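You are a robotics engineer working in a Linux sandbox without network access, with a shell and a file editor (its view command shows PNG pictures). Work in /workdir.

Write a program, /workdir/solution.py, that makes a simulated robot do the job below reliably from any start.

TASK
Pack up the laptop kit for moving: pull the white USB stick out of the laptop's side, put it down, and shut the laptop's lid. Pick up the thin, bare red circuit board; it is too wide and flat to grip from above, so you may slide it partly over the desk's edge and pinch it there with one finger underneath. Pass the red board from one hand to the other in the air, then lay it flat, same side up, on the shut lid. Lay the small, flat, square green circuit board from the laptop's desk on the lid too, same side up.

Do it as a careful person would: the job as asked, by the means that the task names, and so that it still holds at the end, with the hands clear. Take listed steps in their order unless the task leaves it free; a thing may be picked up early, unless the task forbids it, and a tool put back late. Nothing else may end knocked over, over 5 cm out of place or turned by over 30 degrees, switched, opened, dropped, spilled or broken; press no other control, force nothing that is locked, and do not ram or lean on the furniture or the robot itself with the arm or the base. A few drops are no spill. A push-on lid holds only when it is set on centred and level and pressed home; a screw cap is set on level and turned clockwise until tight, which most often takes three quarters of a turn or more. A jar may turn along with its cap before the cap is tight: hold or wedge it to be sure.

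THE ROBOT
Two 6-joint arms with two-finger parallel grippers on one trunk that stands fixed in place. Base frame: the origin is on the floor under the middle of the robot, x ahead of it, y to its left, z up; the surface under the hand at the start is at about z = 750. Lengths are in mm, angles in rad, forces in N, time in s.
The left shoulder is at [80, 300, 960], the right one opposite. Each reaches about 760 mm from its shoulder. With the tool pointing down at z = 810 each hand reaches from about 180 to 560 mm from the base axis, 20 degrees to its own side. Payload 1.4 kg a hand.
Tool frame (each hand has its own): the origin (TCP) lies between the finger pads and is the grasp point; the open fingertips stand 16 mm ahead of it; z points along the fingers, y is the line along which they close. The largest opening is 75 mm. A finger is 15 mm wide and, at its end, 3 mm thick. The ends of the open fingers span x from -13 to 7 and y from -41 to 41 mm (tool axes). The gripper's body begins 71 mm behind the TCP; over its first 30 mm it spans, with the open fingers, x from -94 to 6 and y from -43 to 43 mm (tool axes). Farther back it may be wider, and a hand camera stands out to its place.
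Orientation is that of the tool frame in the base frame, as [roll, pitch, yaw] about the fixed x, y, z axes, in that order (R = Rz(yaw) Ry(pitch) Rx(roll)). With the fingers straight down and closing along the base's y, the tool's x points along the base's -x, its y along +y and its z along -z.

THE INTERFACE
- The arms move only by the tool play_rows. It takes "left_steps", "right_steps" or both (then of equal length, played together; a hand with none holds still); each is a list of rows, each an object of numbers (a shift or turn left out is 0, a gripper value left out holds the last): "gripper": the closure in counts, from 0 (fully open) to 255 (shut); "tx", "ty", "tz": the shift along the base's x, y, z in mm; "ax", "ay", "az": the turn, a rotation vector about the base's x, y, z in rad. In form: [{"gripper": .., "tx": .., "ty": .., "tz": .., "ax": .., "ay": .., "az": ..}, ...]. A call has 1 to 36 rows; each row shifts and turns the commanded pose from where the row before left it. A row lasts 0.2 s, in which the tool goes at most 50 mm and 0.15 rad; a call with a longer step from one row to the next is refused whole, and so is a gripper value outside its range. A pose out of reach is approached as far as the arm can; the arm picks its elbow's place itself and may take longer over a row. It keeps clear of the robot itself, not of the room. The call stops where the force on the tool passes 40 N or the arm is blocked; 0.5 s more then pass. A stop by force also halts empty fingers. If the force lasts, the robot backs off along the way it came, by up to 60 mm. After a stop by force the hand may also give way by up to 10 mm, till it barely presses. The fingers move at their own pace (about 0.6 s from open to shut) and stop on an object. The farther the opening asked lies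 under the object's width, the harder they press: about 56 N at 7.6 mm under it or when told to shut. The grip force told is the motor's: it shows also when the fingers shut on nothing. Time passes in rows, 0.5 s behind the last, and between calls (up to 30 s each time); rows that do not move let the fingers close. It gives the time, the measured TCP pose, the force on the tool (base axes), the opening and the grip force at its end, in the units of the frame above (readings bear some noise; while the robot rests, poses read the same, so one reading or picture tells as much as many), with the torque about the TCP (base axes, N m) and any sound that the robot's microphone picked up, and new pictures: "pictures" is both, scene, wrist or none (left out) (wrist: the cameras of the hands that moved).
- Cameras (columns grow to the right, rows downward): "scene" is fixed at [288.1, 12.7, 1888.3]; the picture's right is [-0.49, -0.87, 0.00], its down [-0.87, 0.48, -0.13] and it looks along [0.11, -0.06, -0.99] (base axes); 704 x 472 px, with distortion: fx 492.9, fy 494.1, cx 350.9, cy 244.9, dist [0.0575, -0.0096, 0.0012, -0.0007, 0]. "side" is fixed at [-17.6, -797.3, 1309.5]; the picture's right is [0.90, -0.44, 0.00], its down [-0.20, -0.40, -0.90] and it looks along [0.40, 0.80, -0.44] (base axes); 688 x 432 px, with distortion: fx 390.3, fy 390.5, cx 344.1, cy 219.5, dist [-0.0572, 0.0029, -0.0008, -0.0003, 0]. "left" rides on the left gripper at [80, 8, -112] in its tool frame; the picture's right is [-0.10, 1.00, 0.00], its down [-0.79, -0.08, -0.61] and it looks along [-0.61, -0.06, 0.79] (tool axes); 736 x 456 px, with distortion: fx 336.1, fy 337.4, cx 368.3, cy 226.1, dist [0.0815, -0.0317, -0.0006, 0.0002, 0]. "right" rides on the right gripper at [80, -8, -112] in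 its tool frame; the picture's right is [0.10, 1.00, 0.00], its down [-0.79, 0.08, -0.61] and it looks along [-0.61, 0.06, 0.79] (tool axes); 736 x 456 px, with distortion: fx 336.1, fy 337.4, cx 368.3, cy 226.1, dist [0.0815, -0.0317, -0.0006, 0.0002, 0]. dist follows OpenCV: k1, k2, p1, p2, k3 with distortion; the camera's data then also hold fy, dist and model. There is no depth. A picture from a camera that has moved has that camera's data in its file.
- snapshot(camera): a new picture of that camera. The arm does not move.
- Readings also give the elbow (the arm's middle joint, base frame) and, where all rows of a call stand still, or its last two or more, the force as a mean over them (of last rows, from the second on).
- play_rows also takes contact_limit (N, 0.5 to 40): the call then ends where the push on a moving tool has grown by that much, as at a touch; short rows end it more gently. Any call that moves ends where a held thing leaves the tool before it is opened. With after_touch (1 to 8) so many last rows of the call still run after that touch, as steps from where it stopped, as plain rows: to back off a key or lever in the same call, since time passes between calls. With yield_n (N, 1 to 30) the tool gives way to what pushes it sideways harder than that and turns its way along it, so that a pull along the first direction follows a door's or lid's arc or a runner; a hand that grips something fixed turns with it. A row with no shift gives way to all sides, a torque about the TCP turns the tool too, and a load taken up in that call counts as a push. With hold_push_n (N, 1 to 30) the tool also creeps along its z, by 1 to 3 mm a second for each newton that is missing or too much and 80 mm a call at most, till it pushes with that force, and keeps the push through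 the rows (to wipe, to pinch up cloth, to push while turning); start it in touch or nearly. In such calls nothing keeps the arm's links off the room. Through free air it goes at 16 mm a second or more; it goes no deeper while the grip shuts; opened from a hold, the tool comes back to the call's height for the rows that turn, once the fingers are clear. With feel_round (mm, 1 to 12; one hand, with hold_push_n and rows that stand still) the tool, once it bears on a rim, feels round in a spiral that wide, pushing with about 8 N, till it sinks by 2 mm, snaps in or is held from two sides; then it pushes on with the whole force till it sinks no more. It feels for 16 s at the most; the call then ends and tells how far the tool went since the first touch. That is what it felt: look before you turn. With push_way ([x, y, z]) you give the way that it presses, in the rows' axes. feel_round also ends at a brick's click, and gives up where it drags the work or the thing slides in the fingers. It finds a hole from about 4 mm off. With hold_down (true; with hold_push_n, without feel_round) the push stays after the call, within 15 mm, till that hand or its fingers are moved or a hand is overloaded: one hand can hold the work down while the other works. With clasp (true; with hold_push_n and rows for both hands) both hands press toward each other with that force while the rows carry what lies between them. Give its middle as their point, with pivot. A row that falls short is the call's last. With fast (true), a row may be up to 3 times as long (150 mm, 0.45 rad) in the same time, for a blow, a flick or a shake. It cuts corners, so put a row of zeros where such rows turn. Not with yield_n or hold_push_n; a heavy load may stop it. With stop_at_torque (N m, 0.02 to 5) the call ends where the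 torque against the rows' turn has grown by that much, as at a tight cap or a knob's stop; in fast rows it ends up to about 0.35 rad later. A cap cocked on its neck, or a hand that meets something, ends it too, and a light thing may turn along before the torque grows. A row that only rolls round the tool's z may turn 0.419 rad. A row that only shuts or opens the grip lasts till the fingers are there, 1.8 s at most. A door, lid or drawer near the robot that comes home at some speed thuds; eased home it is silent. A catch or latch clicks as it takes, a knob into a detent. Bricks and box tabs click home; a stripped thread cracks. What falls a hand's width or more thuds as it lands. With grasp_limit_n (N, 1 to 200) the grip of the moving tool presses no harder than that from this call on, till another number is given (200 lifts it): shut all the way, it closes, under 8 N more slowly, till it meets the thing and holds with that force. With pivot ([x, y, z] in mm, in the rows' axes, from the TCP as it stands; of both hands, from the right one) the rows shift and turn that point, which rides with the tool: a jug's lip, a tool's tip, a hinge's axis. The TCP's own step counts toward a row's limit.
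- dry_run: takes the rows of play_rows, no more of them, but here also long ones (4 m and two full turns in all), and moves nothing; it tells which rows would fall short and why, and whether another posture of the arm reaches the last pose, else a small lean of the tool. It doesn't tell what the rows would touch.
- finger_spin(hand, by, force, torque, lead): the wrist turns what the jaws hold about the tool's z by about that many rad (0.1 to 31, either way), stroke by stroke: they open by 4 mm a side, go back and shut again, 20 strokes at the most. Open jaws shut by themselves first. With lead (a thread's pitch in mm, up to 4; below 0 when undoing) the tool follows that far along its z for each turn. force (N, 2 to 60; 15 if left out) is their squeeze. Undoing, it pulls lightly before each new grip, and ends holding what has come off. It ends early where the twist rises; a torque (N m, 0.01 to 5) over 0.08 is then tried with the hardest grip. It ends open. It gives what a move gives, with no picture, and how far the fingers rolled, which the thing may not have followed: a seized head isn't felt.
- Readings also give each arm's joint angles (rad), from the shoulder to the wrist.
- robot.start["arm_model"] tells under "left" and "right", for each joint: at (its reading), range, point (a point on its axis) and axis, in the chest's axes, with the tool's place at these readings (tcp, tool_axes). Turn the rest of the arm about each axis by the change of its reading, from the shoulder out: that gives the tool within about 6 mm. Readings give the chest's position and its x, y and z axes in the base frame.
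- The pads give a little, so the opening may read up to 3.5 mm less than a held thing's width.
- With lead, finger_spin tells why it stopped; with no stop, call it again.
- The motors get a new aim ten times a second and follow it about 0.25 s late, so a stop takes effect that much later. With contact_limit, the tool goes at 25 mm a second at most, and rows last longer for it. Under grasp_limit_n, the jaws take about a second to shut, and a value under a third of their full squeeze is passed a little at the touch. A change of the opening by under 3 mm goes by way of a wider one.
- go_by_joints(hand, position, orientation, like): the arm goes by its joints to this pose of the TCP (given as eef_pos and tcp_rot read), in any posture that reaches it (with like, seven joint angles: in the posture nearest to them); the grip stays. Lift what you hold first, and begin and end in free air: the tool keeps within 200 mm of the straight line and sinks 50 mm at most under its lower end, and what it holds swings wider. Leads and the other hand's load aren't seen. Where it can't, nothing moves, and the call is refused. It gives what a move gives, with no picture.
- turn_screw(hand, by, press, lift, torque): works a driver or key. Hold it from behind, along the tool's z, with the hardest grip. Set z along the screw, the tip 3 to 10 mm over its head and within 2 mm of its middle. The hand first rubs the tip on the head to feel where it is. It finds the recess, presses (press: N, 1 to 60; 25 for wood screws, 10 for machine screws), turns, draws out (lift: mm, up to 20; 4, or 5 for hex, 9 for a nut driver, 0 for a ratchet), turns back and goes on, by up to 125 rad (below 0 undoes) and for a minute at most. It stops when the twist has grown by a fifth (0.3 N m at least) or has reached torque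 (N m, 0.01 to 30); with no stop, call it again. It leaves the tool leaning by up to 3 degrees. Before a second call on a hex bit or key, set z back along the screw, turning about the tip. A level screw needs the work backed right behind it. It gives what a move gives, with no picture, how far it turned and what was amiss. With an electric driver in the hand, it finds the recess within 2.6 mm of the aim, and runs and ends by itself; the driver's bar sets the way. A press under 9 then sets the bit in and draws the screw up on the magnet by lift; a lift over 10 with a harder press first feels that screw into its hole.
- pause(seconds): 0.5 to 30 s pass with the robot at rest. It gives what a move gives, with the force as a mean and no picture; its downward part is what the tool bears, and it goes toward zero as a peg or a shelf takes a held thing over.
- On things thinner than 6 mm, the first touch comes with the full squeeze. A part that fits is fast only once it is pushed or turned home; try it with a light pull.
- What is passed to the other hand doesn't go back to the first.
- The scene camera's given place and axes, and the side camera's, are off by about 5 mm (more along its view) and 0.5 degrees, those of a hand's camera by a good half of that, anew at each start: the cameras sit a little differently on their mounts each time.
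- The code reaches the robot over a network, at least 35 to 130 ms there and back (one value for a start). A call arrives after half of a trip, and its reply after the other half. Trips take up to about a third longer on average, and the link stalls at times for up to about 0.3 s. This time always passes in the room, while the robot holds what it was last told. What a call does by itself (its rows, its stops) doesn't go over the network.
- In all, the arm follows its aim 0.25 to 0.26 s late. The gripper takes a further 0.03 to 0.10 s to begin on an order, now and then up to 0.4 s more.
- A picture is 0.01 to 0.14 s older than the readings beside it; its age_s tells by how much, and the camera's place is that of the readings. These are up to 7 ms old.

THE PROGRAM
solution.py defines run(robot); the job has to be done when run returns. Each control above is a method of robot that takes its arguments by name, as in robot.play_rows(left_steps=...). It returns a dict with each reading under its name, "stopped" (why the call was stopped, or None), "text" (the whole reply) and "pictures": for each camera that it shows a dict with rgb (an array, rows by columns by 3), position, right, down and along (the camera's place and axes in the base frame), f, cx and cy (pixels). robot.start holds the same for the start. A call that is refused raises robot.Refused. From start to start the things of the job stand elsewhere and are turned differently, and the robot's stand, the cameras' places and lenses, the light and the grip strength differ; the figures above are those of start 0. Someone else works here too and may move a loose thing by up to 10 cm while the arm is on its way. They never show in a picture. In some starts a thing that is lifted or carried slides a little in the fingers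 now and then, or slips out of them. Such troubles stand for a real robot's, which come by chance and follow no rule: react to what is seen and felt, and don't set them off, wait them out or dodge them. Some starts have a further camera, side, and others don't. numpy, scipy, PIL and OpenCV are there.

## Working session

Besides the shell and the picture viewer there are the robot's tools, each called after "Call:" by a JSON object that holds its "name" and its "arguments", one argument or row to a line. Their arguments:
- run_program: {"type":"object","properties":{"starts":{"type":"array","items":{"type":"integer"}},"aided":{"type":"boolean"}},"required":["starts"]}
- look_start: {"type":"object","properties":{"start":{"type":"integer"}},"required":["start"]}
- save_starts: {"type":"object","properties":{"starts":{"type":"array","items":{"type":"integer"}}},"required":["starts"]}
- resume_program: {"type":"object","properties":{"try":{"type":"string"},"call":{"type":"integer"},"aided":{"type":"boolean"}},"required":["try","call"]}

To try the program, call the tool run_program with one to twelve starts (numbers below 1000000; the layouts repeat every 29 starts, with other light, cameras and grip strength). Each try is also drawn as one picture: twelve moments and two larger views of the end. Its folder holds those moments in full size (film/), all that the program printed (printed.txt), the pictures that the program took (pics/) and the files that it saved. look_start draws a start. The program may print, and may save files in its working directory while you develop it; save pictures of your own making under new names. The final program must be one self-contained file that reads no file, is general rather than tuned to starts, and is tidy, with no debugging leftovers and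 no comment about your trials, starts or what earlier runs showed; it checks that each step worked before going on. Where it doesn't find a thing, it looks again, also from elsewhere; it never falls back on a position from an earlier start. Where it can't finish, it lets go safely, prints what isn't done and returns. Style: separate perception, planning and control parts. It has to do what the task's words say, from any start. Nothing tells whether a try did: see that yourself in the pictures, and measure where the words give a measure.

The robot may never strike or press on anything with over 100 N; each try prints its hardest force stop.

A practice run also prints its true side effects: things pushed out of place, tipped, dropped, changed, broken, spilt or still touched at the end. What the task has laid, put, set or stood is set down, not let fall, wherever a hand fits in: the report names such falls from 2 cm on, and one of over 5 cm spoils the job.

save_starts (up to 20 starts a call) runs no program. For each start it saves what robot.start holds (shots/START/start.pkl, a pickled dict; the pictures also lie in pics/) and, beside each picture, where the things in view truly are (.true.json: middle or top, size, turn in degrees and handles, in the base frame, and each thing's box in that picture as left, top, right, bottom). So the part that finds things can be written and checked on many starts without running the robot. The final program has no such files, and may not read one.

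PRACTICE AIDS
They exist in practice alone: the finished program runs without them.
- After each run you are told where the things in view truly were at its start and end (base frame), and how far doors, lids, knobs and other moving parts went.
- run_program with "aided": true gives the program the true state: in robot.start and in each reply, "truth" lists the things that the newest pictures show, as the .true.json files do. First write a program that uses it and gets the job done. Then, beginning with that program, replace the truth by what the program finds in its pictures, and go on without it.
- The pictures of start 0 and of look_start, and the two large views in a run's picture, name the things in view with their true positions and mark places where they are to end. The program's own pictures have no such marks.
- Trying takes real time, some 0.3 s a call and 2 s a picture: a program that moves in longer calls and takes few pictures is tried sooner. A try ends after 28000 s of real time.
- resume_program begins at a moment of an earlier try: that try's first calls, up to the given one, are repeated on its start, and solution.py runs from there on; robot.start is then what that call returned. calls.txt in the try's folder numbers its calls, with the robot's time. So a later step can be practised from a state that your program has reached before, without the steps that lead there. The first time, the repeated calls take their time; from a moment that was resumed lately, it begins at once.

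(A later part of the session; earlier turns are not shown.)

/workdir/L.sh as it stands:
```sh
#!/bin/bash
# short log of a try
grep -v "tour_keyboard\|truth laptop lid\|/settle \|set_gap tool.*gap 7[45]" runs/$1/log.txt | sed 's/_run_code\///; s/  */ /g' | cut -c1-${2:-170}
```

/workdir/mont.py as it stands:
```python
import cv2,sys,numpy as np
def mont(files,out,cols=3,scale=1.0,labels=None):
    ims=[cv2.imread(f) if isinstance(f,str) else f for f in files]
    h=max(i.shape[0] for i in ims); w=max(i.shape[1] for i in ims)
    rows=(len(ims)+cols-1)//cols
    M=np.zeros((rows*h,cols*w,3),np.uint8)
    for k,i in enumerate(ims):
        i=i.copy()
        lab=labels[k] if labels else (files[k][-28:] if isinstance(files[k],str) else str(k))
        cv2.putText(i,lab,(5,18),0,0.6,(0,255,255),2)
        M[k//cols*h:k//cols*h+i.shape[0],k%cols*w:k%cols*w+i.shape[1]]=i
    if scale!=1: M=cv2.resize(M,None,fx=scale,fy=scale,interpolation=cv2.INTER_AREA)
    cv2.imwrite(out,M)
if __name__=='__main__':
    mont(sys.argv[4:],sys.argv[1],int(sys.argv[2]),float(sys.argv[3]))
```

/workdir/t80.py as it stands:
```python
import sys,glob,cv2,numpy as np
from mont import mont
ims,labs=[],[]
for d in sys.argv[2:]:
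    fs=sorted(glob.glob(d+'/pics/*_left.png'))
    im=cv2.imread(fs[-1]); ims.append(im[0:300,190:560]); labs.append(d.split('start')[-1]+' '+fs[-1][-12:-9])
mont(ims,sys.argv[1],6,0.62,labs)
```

```bash
cd /workdir && grep "truth white" runs/035_start2011/log.txt | uniq | head -5; for s in 2013 2016 2019 2020; do echo == $s; ./L.sh 036_start$s 150 | grep -v "truth white" | awk '/injected/{n++} n==2{k++; if(k<12) print}'; ./L.sh 036_start$s | grep "truth bare" | tail -1; done
```

```text
      truth white usb stick [436.0, 199.0, 761.0] 3.0 90 
      truth white usb stick [431.0, 241.0, 754.0] 4.0 90 
== 2013
!!! TROUBLE injected
#125 t242 r unpinch/carry/glide tool [ 329.1 -291.4 792.8] miss [-0.2 1.7 2.1] F [-1.2 0.6 0.7] gap 4.8 
#126 t243 r unpinch/set_down/glide tool [ 329.2 -290.6 779.6] miss [-0.5 0.9 -1.4] F [-2.5 2.4 4. ] gap 4.8 
#127 t244 r let_go/release/set_gap tool [ 330. -291.1 778.6] miss [-1.2 1.4 -0.4] F [-0.6 0.9 1.8] gap 22.9 
#128 t246 r set_down/let_go/glide tool [ 329.3 -300.3 780.1] miss [ 0.9 -0.2 3.2] F [-1.4 2.6 2.2] gap 22.9 
#129 t247 r set_down/let_go/glide tool [ 334. -326.9 793.1] miss [-0.2 1.3 2. ] F [-1. 3.1 1.6] gap 22.9 
#132 t250 r recover/let_go/glide tool [ 335.9 -337.1 797.6] miss [-0.6 0.8 2.6] F [-2.1 1.6 1.5] gap 74.6 
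#133 t252 r recover/let_go/glide tool [ 339.6 -361.6 809.6] miss [-0.8 0.2 2.3] F [ 0.5 0.9 -1.9] gap 74.6 
#136 t259 r recover/park/travel tool [ 327.6 -331.4 900.1] miss [2.2 1.4 0.5] F [ 2.2 -1.7 -0.2] gap 74.6 
#138 t262 r glimpse/survey/travel tool [ 248.6 -339.4 954.5] miss [ 1.2 -0.6 1.1] F [3.6 0.4 1.1] gap 74.6 
 truth bare circuit board [357.0, -291.0, 753.0] -163.0 0 
 truth bare circuit board [471.0, 91.0, 785.0] -132.0 0 
== 2016
!!! TROUBLE injected
#101 t197 r unpinch/carry/glide tool [ 313. -336.7 793.9] miss [-1. 2.6 1. ] F [-0.9 -1.4 1.3] gap 5.1 
#102 t199 r unpinch/set_down/glide tool [ 312.8 -336. 779.7] miss [-0.9 1.9 -2.1] F [-3.6 1.8 4.2] gap 5.1 
#103 t201 r let_go/release/set_gap tool [ 313. -336.7 780.3] miss [-1. 2.6 -2.6] F [-0.4 -1. 0.3] gap 22.9 
#104 t202 r set_down/let_go/glide tool [ 314.7 -345.8 780.9] miss [-1.2 1. 1.8] F [-2.2 3.1 2.6] gap 22.9 
#105 t203 r set_down/let_go/glide tool [ 318.3 -371.7 794. ] miss [-1.3 1.7 0.6] F [-0.6 2.2 1.1] gap 22.9 
#108 t207 r recover/let_go/glide tool [ 320.1 -381.8 798.9] miss [-1.6 1.1 0.8] F [-1.4 2.7 1.7] gap 74.9 
#109 t208 r recover/let_go/glide tool [ 323. -405.6 809.7] miss [-1.1 -0.1 1.6] F [ 0.1 -0.1 -2.7] gap 74.9 
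#112 t216 r recover/park/travel tool [ 329.3 -330.6 899.2] miss [0.7 0.6 1.2] F [ 2.8 -0.1 0. ] gap 74.9 
#114 t218 r glimpse/survey/travel tool [ 250.5 -342. 955.7] miss [-0.6 2. -0.4] F [3. 0.5 1.4] gap 74.9 
 truth bare circuit board [342.0, -330.0, 753.0] -161.0 0 
 truth bare circuit board [424.0, 90.0, 785.0] -177.0 0 
== 2019
!!! TROUBLE injected
#121 t240 r unpinch/carry/glide tool [ 263.2 -438.3 803.1] miss [ 1.7 -2. 0.5] F [-0.1 -1.3 -2. ] gap 4.8 
#122 t242 r unpinch/set_down/glide tool [ 265. -441.1 783.4] miss [-0.1 0.9 -2.8] F [-2.1 3.1 2.7] gap 4.8 
#123 t243 r let_go/release/set_gap tool [ 265.6 -441.3 782.5] miss [-0.7 1. -1.9] F [-0.7 1.7 2.4] gap 23.0 
#124 t245 r set_down/let_go/glide tool [ 265.2 -452.7 784.6] miss [-1.8 2. 1.7] F [-0.2 3.8 2. ] gap 23.0 
#125 t246 r set_down/let_go/glide tool [ 262.1 -476. 796.9] miss [-2.1 0.8 2.5] F [-1. 3.4 1.4] gap 23.0 
#128 t250 r recover/let_go/glide tool [ 260. -487.4 803.8] miss [-1.5 1.8 1.1] F [ 0.2 -1.3 -1.3] gap 74.9 
#129 t251 r recover/let_go/glide tool [ 255.7 -508.4 818.3] miss [-0.8 -1.3 -0.4] F [ 0.2 3.8 -0.3] gap 74.9 
#132 t259 r recover/park/travel tool [ 329.2 -330.3 898.4] miss [0.8 0.3 1.9] F [ 6.2 -0.9 0.1] gap 74.9 
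#134 t261 r glimpse/survey/travel tool [ 251.3 -339.4 954.4] miss [-1.3 -0.6 0.9] F [3.5 0.5 0.8] gap 74.9 
 truth bare circuit board [296.0, -441.0, 753.0] -177.0 0 
 truth bare circuit board [389.0, 85.0, 785.0] -176.0 0 
== 2020
!!! TROUBLE injected
#116 t235 r unpinch/carry/glide tool [ 329.4 -328.7 794.5] miss [ 2.3 -0.4 0.6] F [-0.3 -1. -0.3] gap 4.9 
#117 t237 r unpinch/set_down/glide tool [ 333. -331. 782.2] miss [-1.4 1.9 -3.8] F [-2.9 2.1 3.2] gap 4.9 
#118 t238 r let_go/release/set_gap tool [ 334.2 -331.5 783.1] miss [-2.6 2.4 -4.7] F [-1.3 0. 2.1] gap 23.1 
#119 t240 r set_down/let_go/glide tool [ 335.2 -340.4 784.4] miss [-2.1 0.6 -0.8] F [-1.6 2.2 2.7] gap 23.1 
#120 t241 r set_down/let_go/glide tool [ 339.1 -365.7 793.1] miss [-2.4 0.7 2.2] F [-1.2 2.9 1.9] gap 23.1 
#123 t244 r recover/let_go/glide tool [ 340.1 -376.1 799. ] miss [-2. 0.4 1.4] F [-1.2 2.5 1.2] gap 74.9 
#124 t246 r recover/let_go/glide tool [ 342.6 -399.9 810.7] miss [-1.1 -0.7 1.3] F [ 2.1 -1.6 -4. ] gap 74.9 
#127 t253 r recover/park/travel tool [ 329.8 -330.3 900.4] miss [0.2 0.3 0.1] F [ 1.5 -1.2 -0.8] gap 74.9 
#129 t256 r glimpse/survey/travel tool [ 248.8 -339.2 955.6] miss [ 1.2 -0.8 -0.2] F [2. 0.3 0.9] gap 74.9 
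 truth bare circuit board [362.0, -333.0, 753.0] -165.0 0 
 truth bare circuit board [438.0, 84.0, 785.0] -176.0 0 
```

```bash
cd /workdir && for s in 2013 2020; do echo == $s; ./L.sh 036_start$s 130 | grep -v "truth white\|truth bare" | grep -B14 -A1 "TROUBLE the green"; done; python3 t80.py v/ends.png runs/035_start* runs/036_start*
```

```text
== 2013
#150 t277 r pass_red/survey/look tool [ 398.3 -341.3 954.9] miss [1.6 1.3 0.7] F [-3.4 0.2 -1. ] gap 74.6 
 find_board red z755 [ 357.3 -290.9 755.2] yaw 17.7 tilt 0.0 [ 8 0 12 24] (0.1s)
 find_board green z755 - (0.1s)
 find_board green z788 - (0.0s)
 clutter [([584.0, -386.0], [52.0, 30.0]), ([610.0, -608.0], [26.0, 24.0]), ([614.0, -528.0], [18.0, 12.0]), ([626.0, -236.0], [10
 best_of pinch the red board 17.7 n 90 k 9
 plan_pinch dip 28 at [ 244.5 -450.1 752.9] (1.5s)
 best_of slide the red board 17.7 n 8 k 0
 free_spot [ 400. -472. 755.2] yaw 0.0 tilt 0.0 (0.0s)
 best_of take the green board 15.0 n 16 k 0
#152 t282 r pick_up/take/travel tool [ 407. -407.9 803.9] miss [ 0.6 -1.8 -0.6] F [0.7 0.9 1.7] gap 74.6 
 truth control board [335.0, -375.0, 755.0] 0.0 0 
#153 t282 r take/check_board/look tool [ 407. -407.9 803.9] miss [ 0.6 -1.8 -0.6] F [-0.3 0.2 1.4] gap 74.6 
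 find_board green z755 - (0.0s)
!!! TROUBLE the green board is not where it should be
#156 t286 r recover/park/travel tool [ 328.7 -332.7 900.2] miss [1.1 2.7 0.4] F [ 4. -0.7 -0.1] gap 74.6 
== 2020
 find_board green z755 [ 371.4 -529.2 755. ] yaw 1.3 tilt 0.0 [20 13 24 24] (0.1s)
#193 t375 r lay_board/survey/travel tool [ 400.5 -340.9 956.5] miss [-0.5 0.9 -1.1] F [-2.4 0. -1. ] gap 75.1 
 truth control board [370.0, -528.0, 755.0] 1.0 0 
#194 t376 r lay_board/survey/look tool [ 401.8 -340.1 956.5] miss [-1.8 0.1 -1.1] F [-2.1 -0.8 -0.4] gap 75.1 
 find_board red z755 - (0.0s)
 find_board red z788 - (0.0s)
 find_board green z755 - (0.0s)
 find_board green z788 - (0.0s)
 clutter [([584.0, -434.0], [52.0, 30.0]), ([612.0, -650.0], [24.0, 10.0]), ([612.0, -578.0], [24.0, 14.0]), ([626.0, -274.0], [10
 best_of take the green board 15.0 n 16 k 0
#196 t380 r pick_up/take/travel tool [ 373.7 -529.3 803.2] miss [-2.3 0.1 -0.1] F [-4.9 3.6 1.4] gap 75.1 
 truth control board [334.0, -609.0, 755.0] 1.0 0 
#197 t381 r take/check_board/look tool [ 373.7 -529.3 803.2] miss [-2.3 0.1 -0.1] F [-3.8 2.3 0.9] gap 75.1 
 find_board green z755 - (0.0s)
!!! TROUBLE the green board is not where it should be
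#200 t385 r recover/park/travel tool [ 330.7 -331.1 899.1] miss [-0.8 1.1 1.3] F [ 5.9 -1.3 0.1] gap 75.1 
```

View /workdir/v/ends.png

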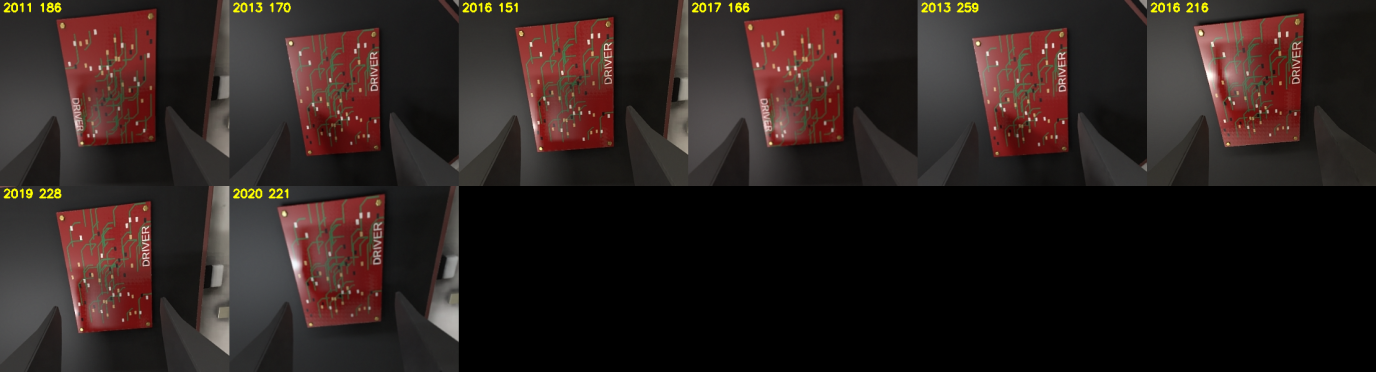

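```bash
cd /workdir && ls && cat build.py && wc -l src/*.py && grep -n "SEARCH_" src/*.py
```

```text
L.sh
R.py
S.py
build.py
calfit.pkl
cands.pkl
dev_013.py
dev_018.py
dev_head.py
dry.py
e1.py
e2.py
e3.py
errors.pkl
fault_counter
good_v1.py
good_v2.py
good_v3.py
kin.py
lib.py
mc.py
mont.py
old_job.py
pics
plot.py
runs
shots
solution.py
src
src_v2
src_v3
start0
sub.py
t1.py
t10.py
t11.py
t12.py
t13.py
t14.py
t15.py
t16.py
t17.py
t18.py
t19.py
t2.py
t20.py
t21.py
t22.py
t23.py
t3.py
t30.py
t31.py
t32.py
t33.py
t34.py
t35.py
t36.py
t4.py
t40.py
t41.py
t42.py
t43.py
t44.py
t45.py
t46.py
t47.py
t48.py
t49.py
t5.py
t50.py
t51.py
t52.py
t6.py
t60.py
t61.py
t62.py
t63.py
t64.py
t65.py
t7.py
t70.py
t8.py
t80.py
t81.py
t82.py
t83.py
t84.py
t85.py
t86.py
t9.py
tab.py
v
x1.py
x10.py
x11.py
x2.py
x3.py
x4.py
x5.py
x6.py
x7.py
x8.py
x9.py
import glob,sys
s=''.join(open(f).read() for f in sorted(glob.glob('/workdir/src/[a-z]_*.py')))
if len(sys.argv)>1:
    s+='\n\n'+open('/workdir/dev_head.py').read()
    if len(sys.argv)>3: s+='REPLAY=(%r,%d)\n'%('/workdir/runs/'+sys.argv[2]+'/rec.pkl',int(sys.argv[3]))
    elif sys.argv[1].endswith('.py'): s+=open(sys.argv[1]).read()
open('/workdir/solution.py','w').write(s)
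  117 src/a_head.py
  326 src/b_see.py
  166 src/c_arm.py
  205 src/d_plan.py
  392 src/e_grips.py
  182 src/f_control.py
  173 src/g_look.py
  294 src/h_job.py
 1855 total
src/g_look.py:18:SEARCH_MIDDLE, SEARCH_REACH = (365, -305), (165, 305)
src/g_look.py:107:        for level, reach, on_lid in ((desk.on_desk(*SEARCH_MIDDLE), SEARCH_REACH, False),
src/g_look.py:148:        views, plane = self.survey(), shifted(self.desk.on_desk(*SEARCH_MIDDLE), 4 * Z)
src/g_look.py:149:        finds = [search_board(view, colour, plane, SEARCH_REACH) for view in views]
```

```bash
cd /workdir && cat src/a_head.py src/b_see.py
```

```text
"""Pack up the laptop kit: unplug the stick, shut the lid, lay both boards on it.

Lengths are in mm and angles in rad; poses are 4 x 4 matrices in the base frame.
The parts are: geometry, perception, arm model, planning, control and the job.
"""
import copy
import itertools

import cv2
import numpy as np
from scipy.optimize import least_squares
from scipy.spatial.distance import cdist
from scipy.spatial.transform import Rotation

# The things' own measures. A flat thing's frame lies in the middle of its top
# face, with x along the first of its two lengths. The laptop's frame lies in
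# the middle of its keyboard, with x toward the hinge and y toward its left side.
KEYBOARD = (114.0, 341.0)
DECK_HEIGHT, DECK_FRONT, DECK_BACK, LAPTOP_WIDTH = 22.5, -137.0, 120.0, 358.0
HINGE = (112.6, 0.0, 2.5)
LID_LENGTH, LID_THICKNESS, LID_STOP = 250.0, 8.0, np.radians(109)
STICK, STICK_THICKNESS, PORT_DEPTH = (60.0, 24.0), 9.0, 7.5
BOARD_SIZES = {"red": (100.0, 70.0), "green": (60.0, 44.0)}
BOARD_THICKNESS = 4.6

# The robot's own measures.
NOMINAL_DESK = 750.0
FULL_GAP = 75.0
FINGERTIP = np.array([5.8, 39.0, 15.2])
SIDE_SIGN = {"left": 1, "right": -1}


class Trouble(Exception):
    """A step cannot be done."""


# ======================================================================
# Geometry
# ======================================================================

X, Y, Z = np.eye(3)
DOWN = np.diag([-1.0, 1.0, -1.0])


def unit(vector):
    vector = np.asarray(vector, float)
    return vector / np.linalg.norm(vector, axis=-1, keepdims=True)


def turn(vector):
    """The matrix of a rotation vector."""
    return cv2.Rodrigues(np.asarray(vector, float))[0]


def turn_vector(matrix):
    return Rotation.from_matrix(matrix).as_rotvec()


def pose(position=(0, 0, 0), axes=np.eye(3)):
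    result = np.eye(4)
    result[:3, :3], result[:3, 3] = axes, position
    return result


def flat_pose(x, y, z, yaw):
    return pose((x, y, z), turn(yaw * Z))


def yaw_of(frame):
    return np.arctan2(frame[1, 0], frame[0, 0])


def inverse(frame):
    return pose(-frame[:3, :3].T @ frame[:3, 3], frame[:3, :3].T)


def place(frame, points):
    """Points of a frame, given in its parent."""
    return np.asarray(points, float) @ frame[:3, :3].T + frame[:3, 3]


def shifted(frame, shift):
    return pose(shift) @ frame


def nudged(frame, change):
    """A frame shifted and turned about its own origin by six numbers."""
    return pose(frame[:3, 3] + change[:3], turn(change[3:]) @ frame[:3, :3])


def pivoted(frame, point, vector):
    """A frame turned about one of its own points, by a rotation vector in its own axes."""
    return frame @ pose(point, turn(vector)) @ pose(-np.asarray(point, float))


def difference(start, end):
    """The six numbers that nudge one frame into another."""
    return np.r_[end[:3, 3] - start[:3, 3], turn_vector(end[:3, :3] @ start[:3, :3].T)]


def between(start, end, count):
    """Evenly spaced frames from one to another, both included."""
    change = difference(start, end)
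    return [nudged(start, change * part) for part in np.linspace(0, 1, count)]


def wrap(angle, period=2 * np.pi):
    return (angle + period / 2) % period - period / 2


def corners(size):
    """A rectangle's corners in its own frame, counter-clockwise."""
    return np.array([[1, 1, 0], [-1, 1, 0], [-1, -1, 0], [1, -1, 0]]) * np.r_[size, 0] / 2


def grid_points(xs, ys):
    return np.stack(np.meshgrid(xs, ys, [0.0], indexing="ij"), -1)[:, :, 0]


# ======================================================================
# Perception
# ======================================================================

class View:
    """A picture, the best known pose of its camera, and the pixels that show the room."""

    def __init__(self, picture, frame=None):
        self.rgb = np.asarray(picture["rgb"])[:, :, :3].astype(np.float32)
        self.lens = np.array([[picture["f"], 0, picture["cx"]],
                              [0, picture.get("fy", picture["f"]), picture["cy"]], [0, 0, 1.0]])
        self.distortion = np.array(picture.get("dist", np.zeros(5)), float)
        self.frame = self.given_frame(picture) if frame is None else frame
        self.clear = np.ones(self.rgb.shape[:2], np.float32)

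    @staticmethod
    def given_frame(picture):
        left, _, right = np.linalg.svd(np.array([picture[k] for k in ("right", "down", "along")]).T)
        return pose(picture["position"], left @ right)

    def project(self, points):
        """The pixels of points; those outside the lens's field go far off the picture."""
        local = place(inverse(self.frame), points)
        depth = np.maximum(local[..., 2], 1e-3)
        x, y = local[..., 0] / depth, local[..., 1] / depth
        k1, k2, p1, p2, k3 = self.distortion
        r2 = np.minimum(x * x + y * y, 2.0)
        gain = 1 + r2 * (k1 + r2 * (k2 + r2 * k3))
        u = x * gain + 2 * p1 * x * y + p2 * (r2 + 2 * x * x)
        v = y * gain + p1 * (r2 + 2 * y * y) + 2 * p2 * x * y
        pixels = np.stack([u, v], -1) * np.diag(self.lens)[:2] + self.lens[:2, 2]
        return np.where((r2 < 2.0)[..., None], pixels, -1e4)

    def bearings(self, pixels):
        """Unit rays through pixels, in the camera's own frame."""
        flat = cv2.undistortPointsIter(np.asarray(pixels, float).reshape(-1, 1, 2), self.lens,
                                       self.distortion, None, None, (3, 20, 1e-8)).reshape(-1, 2)
        return unit(np.c_[flat, np.ones(len(flat))])

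    def pixels_per_mm(self, point):
        return self.lens[0, 0] / np.linalg.norm(point - self.frame[:3, 3])

    def hide(self, points):
        """Mark the pixels that show the hull of some points."""
        pixels = self.project(points)
        hull = cv2.convexHull(pixels[pixels.min(1) > -1000].astype(np.int32))
        cv2.fillConvexPoly(self.clear, hull, 0.0)
        cv2.polylines(self.clear, [hull], True, 0.0, 13)

    @staticmethod
    def sample(image, pixels):
        pixels = pixels.astype(np.float32)
        return cv2.remap(image, pixels[..., 0], pixels[..., 1], cv2.INTER_LINEAR)

    def colours(self):
        """Smoothed red, green and blue, with the colour cast of the light taken out."""
        smooth = cv2.GaussianBlur(self.rgb, (0, 0), 0.8)
        pixels = smooth[::4, ::4].reshape(-1, 3)
        pixels = pixels[(pixels.max(1) < 250) & (pixels.min(1) > 20)]
        level = pixels.mean(1)
        tints = pixels / level[:, None]
        white = np.median(tints, 0)
        pale = (np.ptp(tints / white, axis=1) < 0.12) & (level > 90)
        if pale.sum() > 300:
            white = np.median(tints[pale & (level >= np.percentile(level[pale], 60))], 0)
        return cv2.split(smooth * (white.mean() / white).astype(np.float32))


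def ramp(value, low, high):
    return np.clip((value - low) / (high - low), 0, 1)


def redness(view):
    red, green, blue = view.colours()
    return ramp((red - np.maximum(green, blue)) / (red + 20), 0.08, 0.22)


def greenness(view):
    red, green, blue = view.colours()
    return ramp(green - red, 6, 18) * ramp(green - blue, -18, -6)


def keyboard_blue(view):
    red, green, blue = view.colours()
    return ramp(blue - red, 10, 22) * ramp(green / (blue + 1), 0.42, 0.55) * ramp(green, 45, 70)


def paleness(view, around):
    """How much lighter than the desk round a level frame each pixel is."""
    light = sum(view.colours())
    pixels = view.project(place(around, grid_points(*[np.arange(-60, 61, 5.0)] * 2)))
    seen = view.sample(light, pixels)[view.sample(view.clear, pixels) > 0.99]
    if not len(seen):
        return 0 * light
    return ramp(light / np.median(seen[seen >= 0.55 * seen.max()]), 0.9, 1.15).astype(np.float32)


def search_rectangle(view, likeness, size, plane, reach, yaws, step=2.0):
    """The place in a plane where a rectangle of this likeness fits best, and how well (0 to 1).

    The search covers +-reach round the plane's origin.
    """
    border = 8.0
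    half = int((np.hypot(*size) / 2 + border) / step) + 1
    counts = [int(r / step) for r in reach]
    grid = grid_points(*[np.arange(-n - half, n + half + 1) * step for n in counts])
    pixels = view.project(place(plane, grid))
    seen = view.sample(view.clear, pixels)
    like = view.sample(likeness, pixels) * seen
    u, v = np.mgrid[-half:half + 1, -half:half + 1] * step
    best = (plane, -1.0)
    for yaw in yaws:
        out = np.maximum(abs(u * np.cos(yaw) + v * np.sin(yaw)) - size[0] / 2,
                         abs(v * np.cos(yaw) - u * np.sin(yaw)) - size[1] / 2)
        inside, ring = out < 0, (out >= 0) & (out < border)
        kernel = ((inside * 1.0 - ring) / inside.sum()).astype(np.float32)
        fit = cv2.matchTemplate(like - 0.25 * seen, kernel, cv2.TM_CCORR)
        i, j = np.unravel_index(fit.argmax(), fit.shape)
        if fit[i, j] > best[1]:
            best = (plane @ flat_pose((i - counts[0]) * step, (j - counts[1]) * step, 0, yaw), fit[i, j])
    return best


def edge_points(view, start, end, outward, span, likeness=None, count=24):
    """Pixels of the edge that runs within span pixels of a line between two points.

    With a likeness the edge is where that falls off outward, else where the colour changes most.
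    """
    along = start + np.linspace(0.05, 0.95, count)[:, None] * (end - start)
    middle = view.project(along)
    tangent = view.project(along + 0.01 * (end - start)) - middle
    normal = tangent[:, ::-1] * [1, -1] / (np.linalg.norm(tangent, axis=1, keepdims=True) + 1e-9)
    normal *= np.sign(((view.project(along + outward) - middle) * normal).sum(1))[:, None]
    offsets = np.arange(-span - 1.5, span + 1.6, 0.5)
    pixels = middle[:, None] + normal[:, None] * offsets[None, :, None]
    sideways = normal[:, None, ::-1] * [1, -1]
    image = view.rgb if likeness is None else likeness
    profile = np.mean([view.sample(image, pixels + k * sideways) for k in (-2, -1, 0, 1, 2)], 0)
    if likeness is None:
        slope = np.linalg.norm(profile[:, 4:] - profile[:, :-4], axis=2) / 120
    else:
        slope = cv2.blur(profile, (9, 1))
        slope = 3 * (slope[:, :-4] - slope[:, 4:])
    seen = cv2.erode(view.sample(view.clear, pixels), np.ones((1, 9)))[:, 2:-2] > 0.99
    slope = np.where(seen, slope, 0)
    rows, peak = np.arange(count), slope[:, 1:-1].argmax(1) + 1
    before, top, after = (slope[rows, peak + k] for k in (-1, 0, 1))
    good = (top > 0.2) & (top >= np.maximum(before, after)) & (np.minimum(before, after) > 0)
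    fine = 0.25 * (before - after) / np.minimum(before - 2 * top + after, -1e-6)
    return (middle + normal * (offsets[peak + 2] + fine)[:, None])[good]


def outline_rays(view, frame, size, span, likeness=None):
    """For each side of a rectangle, the camera's rays to its edge."""
    points = corners(size)
    rays = []
    for start, end in zip(points, np.roll(points, -1, 0)):
        pixels = edge_points(view, place(frame, start), place(frame, end),
                             frame[:3, :3] @ unit(start + end), span, likeness)
        rays.append(view.bearings(pixels) if len(pixels) else np.zeros((0, 3)))
    return rays


def outline_misses(in_camera, size, rays):
    """For each side, the angles by which its rays miss a rectangle (positive outside)."""
    points = place(in_camera, corners(size))
    normals = unit(np.cross(points, np.roll(points, -1, 0)))
    return [side @ normal for side, normal in zip(rays, normals)]


class Outline:
    """A rectangle fitted to its edges in one picture."""

    def __init__(self, view, likeness, size, guess, freedom, spans=(10, 5)):
        """freedom holds how far each of the six numbers of the pose may lie from the guess."""
        self.size, self.frame, self.rays = size, guess, []
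        focal, to_camera, change = view.lens[0, 0], inverse(view.frame), np.zeros(6)

        def misses(change):
            frame = to_camera @ nudged(guess, change * freedom)
            return np.concatenate(outline_misses(frame, size, self.rays)) * focal

        for span, image in [(span, likeness) for span in spans] + [(3, None), (2, None)]:
            self.rays = outline_rays(view, self.frame, size, span, image)
            scale = 0.2 * span
            change = least_squares(lambda c: np.r_[scale * np.arcsinh(misses(c) / scale), 0.7 * c],
                                   change, loss="soft_l1", f_scale=scale, max_nfev=15).x
            self.frame = nudged(guess, change * freedom)
        self.in_camera = to_camera @ self.frame
        self.rays = [side[abs(miss) * focal < 0.9] for side, miss
                     in zip(self.rays, outline_misses(self.in_camera, size, self.rays))]
        self.support = np.array([len(side) for side in self.rays])

    def sides_seen(self, points=6):
        return int((self.support >= points).sum())

    def is_whole(self):
        """Whether all sides are seen; with one hidden, length and width may have been mixed up."""
        return self.sides_seen(9) == 4

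    def outweighs(self, earlier):
        """Whether to believe this outline rather than an earlier one of the same thing."""
        if earlier is None or self.is_whole() or np.linalg.norm(self.frame[:3, 3] - earlier.frame[:3, 3]) > 30:
            return True
        return not earlier.is_whole() and self.support.sum() >= earlier.support.sum()


def find_keyboard(view, guess, reach, yaw_range, freedom):
    """The keyboard's outline near a guess, or None."""
    likeness = keyboard_blue(view)
    yaws = np.arange(-yaw_range, yaw_range + 0.01, 0.05)
    rough, fit = search_rectangle(view, likeness, KEYBOARD, guess, reach, yaws, 3.0)
    if fit < 0.12:
        return None
    outline = Outline(view, likeness, KEYBOARD, rough, np.array(freedom), (25, 14, 6))
    return outline if outline.sides_seen(4) >= 3 else None


def finger_silhouette(views):
    """Where the open fingers are in a hand camera: they alone stay dark in all its pictures."""
    return cv2.GaussianBlur(np.max([view.rgb.max(2) for view in views], 0), (0, 0), 0.5)


def find_fingertip(brightest, near):
    """The pixel of the end of a finger that points up in the picture, or None."""
    zoom, half = 4, 24
    left, top = np.round(near).astype(int) - half
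    patch = cv2.resize(brightest[top:top + 2 * half + 12, left:left + 2 * half], None,
                       fx=zoom, fy=zoom, interpolation=cv2.INTER_CUBIC)
    dark = np.percentile(patch, 4)
    level = np.percentile(patch, 60)
    for _ in range(2):
        _, labels = cv2.connectedComponents((patch < (dark + level) / 2).astype(np.uint8))
        at_foot = labels[-1][labels[-1] > 0]
        if not len(at_foot):
            return None
        rows, columns = np.nonzero(labels == np.bincount(at_foot).argmax())
        first = rows.min()
        if first < 4 * zoom or level < dark + 30:
            return None
        middle = columns[rows < first + 3 * zoom].mean()
        level = np.median(patch[first - 4 * zoom:first - 2 * zoom,
                                max(int(middle) - 3 * zoom, 0):int(middle) + 3 * zoom])
    return np.array([left, top]) + (np.array([middle, first]) + 0.5) / zoom - 0.5


def find_stick(view, guess, reach, yaw_range):
    """The frame of the white stick's body near a guess, or None."""
    likeness = paleness(view, guess)
    rough, fit = search_rectangle(view, likeness, STICK, guess, reach,
                                  np.arange(-yaw_range, yaw_range + 0.01, 0.1), 1.0)
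    return rough if fit > 0.35 else None


BOARD_LIKENESS = {"red": redness, "green": greenness}
LEAST_FIT = 0.3
ON_A_LEVEL = np.array([4, 4, 0.15, 0.002, 0.002, 0.08])
IN_THE_AIR = np.array([4, 4, 4, 0.05, 0.05, 0.08])


def search_board(view, colour, plane, reach):
    """The place in a plane, within reach of its origin, that looks most like a board, and how much."""
    return search_rectangle(view, BOARD_LIKENESS[colour](view), BOARD_SIZES[colour], plane, reach,
                            np.radians(range(-90, 90, 5)), 2.5)


def find_board(view, colour, plane, reach, freedom=ON_A_LEVEL):
    """The outline of a board that lies in or near a plane, within reach of its origin, or None."""
    rough, fit = search_board(view, colour, plane, reach)
    if fit < LEAST_FIT:
        return None
    size, likeness = BOARD_SIZES[colour], BOARD_LIKENESS[colour](view)
    scale = view.pixels_per_mm(rough[:3, 3])
    outline = Outline(view, likeness, size, rough, freedom, (max(6 * scale, 4), max(2.5 * scale, 3)))
    return outline if outline.sides_seen() >= 3 and outline.support.sum() >= 40 else None


def pattern_strength(view, outline):
    """How much fine pattern the face within an outline shows, as a share of its brightness."""
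    axes = [np.arange(9 - length / 2, length / 2 - 9, 0.7) for length in outline.size]
    pixels = view.project(place(outline.frame, grid_points(*axes)))
    light = cv2.GaussianBlur(view.sample(view.rgb.mean(2), pixels), (0, 0), 1.0)
    fine = abs(light - cv2.GaussianBlur(light, (0, 0), 3.0)) / (light + 20)
    return np.percentile(fine * cv2.erode(view.sample(view.clear, pixels), np.ones((9, 9))), 85)


def find_desk_edge(view, height, x_range, y_range):
    """A frame on the desk's front edge, with x pointing onto the desk, or None.

    The edge is the farthest long straight line across the area at which the colour changes.
    """
    step, middle = 0.5, np.mean(y_range)
    xs, ys = np.arange(*x_range, step), np.arange(*y_range, 4.0)
    lines = []
    for slope in np.arange(-0.15, 0.151, 0.005):
        points = grid_points(xs, ys) + height * Z + (slope * (ys - middle))[:, None] * X
        pixels = view.project(points)
        colours, seen = view.sample(view.rgb, pixels), view.sample(view.clear, pixels) > 0.99
        seen = seen[6:] & seen[:-6]
        change = np.minimum(np.linalg.norm(colours[6:] - colours[:-6], axis=2), 200) * seen
        covered = (change > 30).sum(1) > np.maximum(0.55 * seen.sum(1), 20)
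        lines.append((covered * change.sum(1), slope))
    strength = np.array([line for line, _ in lines])
    found = np.flatnonzero(strength.max(0))
    if not len(found):
        return None
    strength[:, :max(found[-1] - 10, 0)] = 0
    best, at = np.unravel_index(strength.argmax(), strength.shape)
    return flat_pose(xs[at + 3], middle, height, -np.arctan(lines[best][1]))


def find_clutter(views, points):
    """For a grid of points on the desk: which are seen to be bare, and which to be covered."""
    bare, seen = np.zeros((2,) + points.shape[:2], bool)
    for view in views:
        pixels = view.project(points)
        colours = view.sample(cv2.merge(view.colours()), pixels)
        clear = view.sample(view.clear, pixels) > 0.99
        if clear.any():
            light = colours.max(2)
            plain = (light > 0.45 * np.percentile(light[clear], 70)) & (np.ptp(colours, axis=2) < 0.22 * light)
            bare |= clear & plain
            seen |= clear
    return bare, seen & ~bare
```

```bash
cd /workdir && cat src/c_arm.py src/d_plan.py
```

```text
# ======================================================================
# Arm model and its calibration
# ======================================================================

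JOINTS = [0, 1, 3, 4, 5, 6]
JOINT_MARGIN = 0.007
LINK_MASSES = np.array([0.0, 1.47, 0.98, 0.47, 0.4, 0.6])
JOINT_GIVE = np.radians([0, 0.05, 0.1, 0.12, 0.05, 0])
JOINT_PLAY = np.radians([0, 0, 0, 0.14, 0.08, 0.1])
JOINT_NOISE = np.radians([0.2, 0.06, 0.06, 0.1, 0.1, 0.1])
# How far the joints' zeros (6), the camera's mount (6), the joints' give (3) and the
# tool's place at the home readings (3) may be off.
ERROR_SPREAD = np.r_[np.radians([0.6, 0.7, 0.7, 4, 2.5, 2.5]), [3.0] * 3, [0.005] * 3,
                     [0.4] * 3, [2.5] * 3]


class ArmModel:
    """An arm's kinematics, with the errors that lie between its readings and its true pose."""

    def __init__(self, start, side):
        model = start["arm_model"][side]
        chest = pose(start["chest position"], np.array(start["chest axes"], float).T)
        self.home = np.array(model["at"])[JOINTS]
        self.limits = np.array(model["range"])[JOINTS].T
        self.points = place(chest, np.array(model["point"])[JOINTS])
        self.axes = unit(np.array(model["axis"])[JOINTS] @ chest[:3, :3].T)
        left, _, right = np.linalg.svd(np.array(model["tool_axes"]).T)
        self.home_tool = chest @ pose(model["tcp"], left @ right)
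        read = pose(start[side + "_eef_pos"],
                    Rotation.from_euler("xyz", start[side + "_tcp_rot"]).as_matrix())
        self.given_mount = inverse(read) @ View.given_frame(start["pictures"][side])
        p = self.points
        self.mass_centres = np.array([p[0], (p[1] + p[2]) / 2, (p[2] + p[3]) / 2, p[4],
                                      p[5] + 30 * Z, p[5] - 50 * Z])
        self.home_torques = self.gravity_torques(self.home)
        self.set_errors(np.zeros(len(ERROR_SPREAD)))

    def set_errors(self, errors):
        self.errors = errors
        at_home = self.read_pose(self.home + self.slip(self.home_torques))
        self.shift = self.home_tool[:3, 3] - at_home[:3, 3] + errors[15:]
        self.mount = nudged(self.given_mount, errors[6:12])

    def links(self, joints):
        """How each link has moved from its place at the home readings."""
        frame, frames = np.eye(4), []
        for point, axis, angle in zip(self.points, self.axes, joints - self.home):
            rotation = turn(axis * angle)
            frame = frame @ pose(point - rotation @ point, rotation)
            frames.append(frame)
        return np.array(frames)

    def hinges(self, links):
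        """A point on each joint's axis, and that axis."""
        return (np.einsum("nij,nj->ni", links[:, :3, :3], self.points) + links[:, :3, 3],
                np.einsum("nij,nj->ni", links[:, :3, :3], self.axes))

    def gravity_torques(self, joints):
        links = self.links(joints)
        points, axes = self.hinges(links)
        centres = np.einsum("nij,nj->ni", links[:, :3, :3], self.mass_centres) + links[:, :3, 3]
        beyond = np.cumsum(LINK_MASSES[::-1])[::-1, None]
        levers = np.cumsum((LINK_MASSES[:, None] * centres)[::-1], 0)[::-1] - beyond * points
        return (np.cross(levers / 1000, -9.81 * Z) * axes).sum(1)

    def slip(self, torques):
        """True joint angles less their readings."""
        give = JOINT_GIVE * (1 + np.r_[0, self.errors[12:15], 0, 0])
        return self.errors[:6] + give * torques + JOINT_PLAY * np.tanh(torques / 0.05)

    def true_joints(self, readings):
        return readings + self.slip(self.gravity_torques(readings))

    def readings_for(self, joints):
        return joints - self.slip(self.gravity_torques(joints - self.errors[:6]))

    def read_pose(self, readings):
        """The tool's pose as the robot itself reckons it."""
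        return self.links(readings)[-1] @ self.home_tool

    def tool(self, joints):
        return shifted(self.read_pose(joints), self.shift)

    def solve(self, target, seed, give=0.0):
        """The joint angles near a seed that bring the tool to a pose, or None.

        Where a joint comes to its end, the tool may stay turned off that pose by give.
        """
        joints, weights = np.array(seed, float), np.repeat([1.0, 40 if give else 200], 3)
        target = shifted(target, -self.shift)
        low, high = self.limits + self.errors[:6] + [[JOINT_MARGIN], [-JOINT_MARGIN]]
        for _ in range(40):
            links = self.links(joints)
            tool = links[-1] @ self.home_tool
            miss = difference(tool, target) * weights
            if np.linalg.norm(miss) < 0.05:
                return joints
            points, axes = self.hinges(links)
            slopes = np.c_[np.cross(axes, tool[:3, 3] - points), axes].T * weights[:, None]
            slopes[:, np.where(slopes.T @ miss < 0, joints <= low, joints >= high)] = 0
            step = np.linalg.solve(slopes.T @ slopes + 20 * np.eye(6), slopes.T @ miss)
            joints = np.clip(joints + step * min(1, 0.5 / (abs(step).max() + 1e-9)), low, high)
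        return joints if np.linalg.norm(miss) < give * weights[-1] else None


class Calibration:
    """Fits both arms' errors and the keyboard's place to what the hand cameras saw."""

    def __init__(self, models, keyboard):
        self.models, self.first_keyboard, self.keyboard = models, keyboard, keyboard
        self.sightings, self.fingertips = [], []
        self.values = np.zeros(len(models) * len(ERROR_SPREAD) + 4)

    def add_keyboard(self, side, readings, rays):
        """Keep a sighting, weighted for the noise of the pixels and the play of the joints."""
        model = self.models[side]
        joints = model.true_joints(readings)
        misses = self.keyboard_misses(model, joints, rays)
        shakes = [self.keyboard_misses(model, joints + shake, rays) - misses for shake in np.diag(JOINT_NOISE)]
        sides = np.repeat(np.arange(4), [len(side) for side in rays])
        spread = (0.0015 ** 2 * np.eye(len(misses)) + 0.001 ** 2 * (sides[:, None] == sides)
                  + np.transpose(shakes) @ shakes)
        self.sightings.append((model, readings, model.gravity_torques(readings), rays,
                               np.linalg.inv(np.linalg.cholesky(spread))))

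    def count(self, side):
        return sum(model is self.models[side] for model, *_ in self.sightings)

    def add_fingertip(self, side, point, ray):
        self.fingertips.append((self.models[side], point, ray))

    def keyboard_misses(self, model, joints, rays):
        camera = model.tool(joints) @ model.mount
        return np.concatenate(outline_misses(inverse(camera) @ self.keyboard, KEYBOARD, rays))

    def sighting_misses(self, model, readings, torques, rays, weights):
        return weights @ self.keyboard_misses(model, readings + model.slip(torques), rays)

    def apply(self, values):
        for model, errors in zip(self.models.values(), values[:-4].reshape(len(self.models), -1)):
            model.set_errors(errors * ERROR_SPREAD)
        self.keyboard = nudged(self.first_keyboard, np.r_[values[-4:-1] * [12, 12, 4], 0, 0, values[-1] * 0.015])

    def misses(self, values):
        self.apply(values)
        parts = [values]
        parts += [self.sighting_misses(*sighting) for sighting in self.sightings]
        for model, point, ray in self.fingertips:
            parts.append((unit(place(inverse(model.mount), point)) - ray) / 0.0015)
        return np.concatenate(parts)

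    def fit(self):
        self.values = least_squares(self.misses, self.values, loss="soft_l1", f_scale=3.0, max_nfev=12).x
        self.apply(self.values)

    def strays(self):
        """For each sighting, its misses as a multiple of those to be expected."""
        return np.array([np.sqrt(np.mean(self.sighting_misses(*sighting) ** 2)) for sighting in self.sightings])

    def fit_without_strays(self):
        self.fit()
        while len(self.sightings) > 1 and self.strays().max() > 1.2:
            del self.sightings[self.strays().argmax()]
            self.fit()


# ======================================================================
# Planning: clearances and routes
# ======================================================================

STRAIGHTEST_ELBOW = 0.7


class Box:
    def __init__(self, low, high, frame=np.eye(4)):
        low, high = np.array(low, float), np.array(high, float)
        self.to_box, self.half = inverse(frame @ pose((low + high) / 2)), (high - low) / 2

    def distance(self, points):
        out = abs(place(self.to_box, points)) - self.half
        return np.linalg.norm(np.maximum(out, 0), axis=-1) + np.minimum(out.max(-1), 0)


CROSSBAR = Box((-110, -436, 785), (166, 436, 861))
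POST = Box((-110, -50, 850), (-10, 50, 1900))


def ball_row(start, end, radius, spacing=20):
    """Balls (x, y, z, radius) along a line."""
    start, end = np.array(start, float), np.array(end, float)
    points = np.linspace(start, end, int(np.linalg.norm(end - start) / spacing) + 2)
    return np.c_[points, np.full(len(points), radius)]


def finger_balls(gap):
    """Both wedge-shaped fingers, in the tool's frame."""
    rows = []
    for sign in (-1, 1):
        for z, reach, thick in ((13, -8, 3), (2, -18, 7), (-12, -33, 11), (-26, -50, 15),
                                (-40, -68, 19), (-54, -88, 24), (-64, -90, 24)):
            for y in (gap / 2 + 1.5, gap / 2 + thick - 1.5):
                rows.append(ball_row((5.5, sign * y, z), (reach, sign * y, z), 1.5))
    return np.vstack(rows)


def palm_balls(side):
    """The gripper's body and its camera, in the tool's frame."""
    camera = np.array([85, 8 * SIDE_SIGN[side], -118])
    return np.vstack([ball_row((-8, y, -85), (-80, y, -85), 15) for y in (-29, 0, 29)]
                     + [ball_row((-44, 0, -110), (-44, 0, -175), 32), ball_row((0, 0, -115), camera, 13),
                        ball_row(camera - 7 * Y, camera + 7 * Y, 17)])


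def board_balls(colour, frame):
    """A board's rim."""
    points = place(frame, corners(BOARD_SIZES[colour]) - BOARD_THICKNESS / 2 * Z)
    return np.vstack([ball_row(a, b, BOARD_THICKNESS / 2) for a, b in zip(points, np.roll(points, 1, 0))])


def board_box(colour, frame):
    half = corners(BOARD_SIZES[colour])[0]
    return Box(-half - BOARD_THICKNESS * Z, half + BOARD_THICKNESS * Z, frame)


def moved_balls(frame, balls):
    return np.c_[place(frame, balls[:, :3]), balls[:, 3]]


class Body:
    """An arm with its hand and what that holds, as balls."""

    def __init__(self, model, side):
        self.model, self.palm, p = model, palm_balls(side), model.points
        self.link_balls = {1: ball_row((p[1] + p[2]) / 2, p[2], 42, 40),
                           2: ball_row(p[2] + (30, 0, 52), p[3], 36, 40),
                           3: np.vstack([ball_row(p[3], p[4], 34), ball_row(p[4], p[4] + 45 * X, 30)])}
        self.load = np.zeros((0, 4))
        self.set_gap(FULL_GAP)

    def set_gap(self, gap):
        self.fingers = finger_balls(gap)

    def opened(self, gap):
        """The same arm, empty, with another opening of its fingers."""
        body = copy.copy(self)
        body.load = np.zeros((0, 4))
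        body.set_gap(gap)
        return body

    def hand(self):
        """The hand and its load, in the tool's frame."""
        return np.vstack([self.palm, self.fingers, self.load])

    def balls(self, joints):
        links = self.model.links(joints)
        parts = [moved_balls(links[k], balls) for k, balls in self.link_balls.items()]
        parts.append(moved_balls(links[-1] @ self.model.home_tool, self.hand()))
        return np.vstack(parts) + np.r_[self.model.shift, 0]

    def room(self, joints, boxes, others=None):
        """The arm's clearance. The robot also shuns its own frame by its readings, errors and all."""
        as_read = moved_balls(self.model.read_pose(joints - self.model.errors[:6]), self.hand())
        return min(clearance(self.balls(joints), boxes, others), 4 * (clearance(as_read, [CROSSBAR]) - 3))


def clearance(balls, boxes, others=None):
    """The least distance from some balls to boxes and to other balls."""
    least = min([(box.distance(balls[:, :3]) - balls[:, 3]).min() for box in boxes], default=np.inf)
    if others is not None:
        least = min(least, (cdist(balls[:, :3], others[:, :3]) - balls[:, 3:] - others[:, 3]).min())
    return least


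def joint_room(model, joints):
    """How far a posture is from the joints' ends and from a stretched elbow."""
    both = np.array([joints, joints - model.errors[:6]])
    return min((both - model.limits[0]).min(), (model.limits[1] - both).min(),
               0.4 * (joints[2] - STRAIGHTEST_ELBOW))


def posture_for(model, target):
    """The joint angles for a pose of the tool, or None."""
    toward = target[:3, 3] - 170 * target[:3, 2] - 44 * target[:3, 0] - model.points[0]
    seed = np.r_[np.arctan2(toward[1], toward[0]) * model.axes[0, 2], model.home[1:]]
    seed[5] += difference(model.tool(seed), target)[3:] @ model.hinges(model.links(seed))[1][5]
    return model.solve(target, np.clip(seed, *model.limits))


def comfort(body, tools, boxes, others=None, enough=25.0, least=-np.inf):
    """The least room that an arm has along some poses, with its joints' room counted as mm too.

    The reckoning stops as soon as the room is known to be no more than least.
    """
    model, room, joints = body.model, enough, None
    for tool in tools:
        if room <= least:
            break
        joints = posture_for(model, tool) if joints is None else model.solve(tool, joints)
        if joints is None:
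            return -np.inf
        room = min(room, 10 + 150 * joint_room(model, joints), body.room(joints, boxes, others))
    return room


def best_of(options, score, what):
    """The option with the highest score, the earliest of equals; that score must be above zero."""
    scores = [score(option) for option in options]
    if not scores or max(scores) <= 0:
        raise Trouble(f"there is no room to {what}")
    return options[int(np.argmax(scores))]


def joint_line(start, end, step=0.05):
    return np.linspace(start, end, int(abs(end - start).max() / step) + 2)[1:]


def straight_line(model, joints, targets, step, give=0.0):
    """Postures that take the tool through poses along straight lines, or None."""
    path, here = [], model.tool(joints)
    for target in targets:
        change = difference(here, target)
        count = int(max(np.linalg.norm(change[:3]), 150 * np.linalg.norm(change[3:])) / step) + 1
        for k in range(1, count + 1):
            joints = model.solve(nudged(here, change * k / count), joints, give)
            if joints is None:
                return None
            path.append(joints)
        here = target
    return path


def find_route(body, start, goal, boxes, others, margin=25.0):
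    """Postures from one to another that keep clear of everything, or None."""
    model = body.model

    def room(joints):
        return body.room(joints, boxes, others)

    ends = [(joints, model.tool(joints)[:3, 3], min(room(joints), margin) - 2) for joints in (start, goal)]

    def free(path):
        for joints in path[::-1]:
            here = model.tool(joints)[:3, 3]
            if room(joints) < min([margin] + [least + 0.12 * np.linalg.norm(here - there)
                                              for _, there, least in ends]):
                return False
        return True

    def raised(joints):
        for shift in (0 * Z, 50 * Z, 110 * Z, 130 * Z - 50 * X, 190 * Z):
            path = straight_line(model, joints, [shifted(model.tool(joints), shift)], 15.0)
            if path is not None and free(path):
                yield path

    ups, downs = list(raised(start)), list(raised(goal))
    pairs = sorted(itertools.product(ups, downs), key=lambda pair: len(pair[0]) + len(pair[1]))
    for up, down in pairs:
        across = list(joint_line(up[-1], down[-1]))
        if free(across):
            return up + across + down[::-1] + [goal]
    random = np.random.default_rng(0)
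    for attempt in range(150 if pairs else 0):
        up, down = pairs[attempt % len(pairs)]
        via = (up[-1] + down[-1]) / 2 + [0, -0.3, 0, 0, 0, 0] + random.normal(0, 0.15 + 0.003 * attempt, 6)
        if joint_room(model, via) > 0.05 and room(via) > margin:
            across = list(joint_line(up[-1], via)) + list(joint_line(via, down[-1]))
            if free(across):
                return up + across + down[::-1] + [goal]
    return None
```

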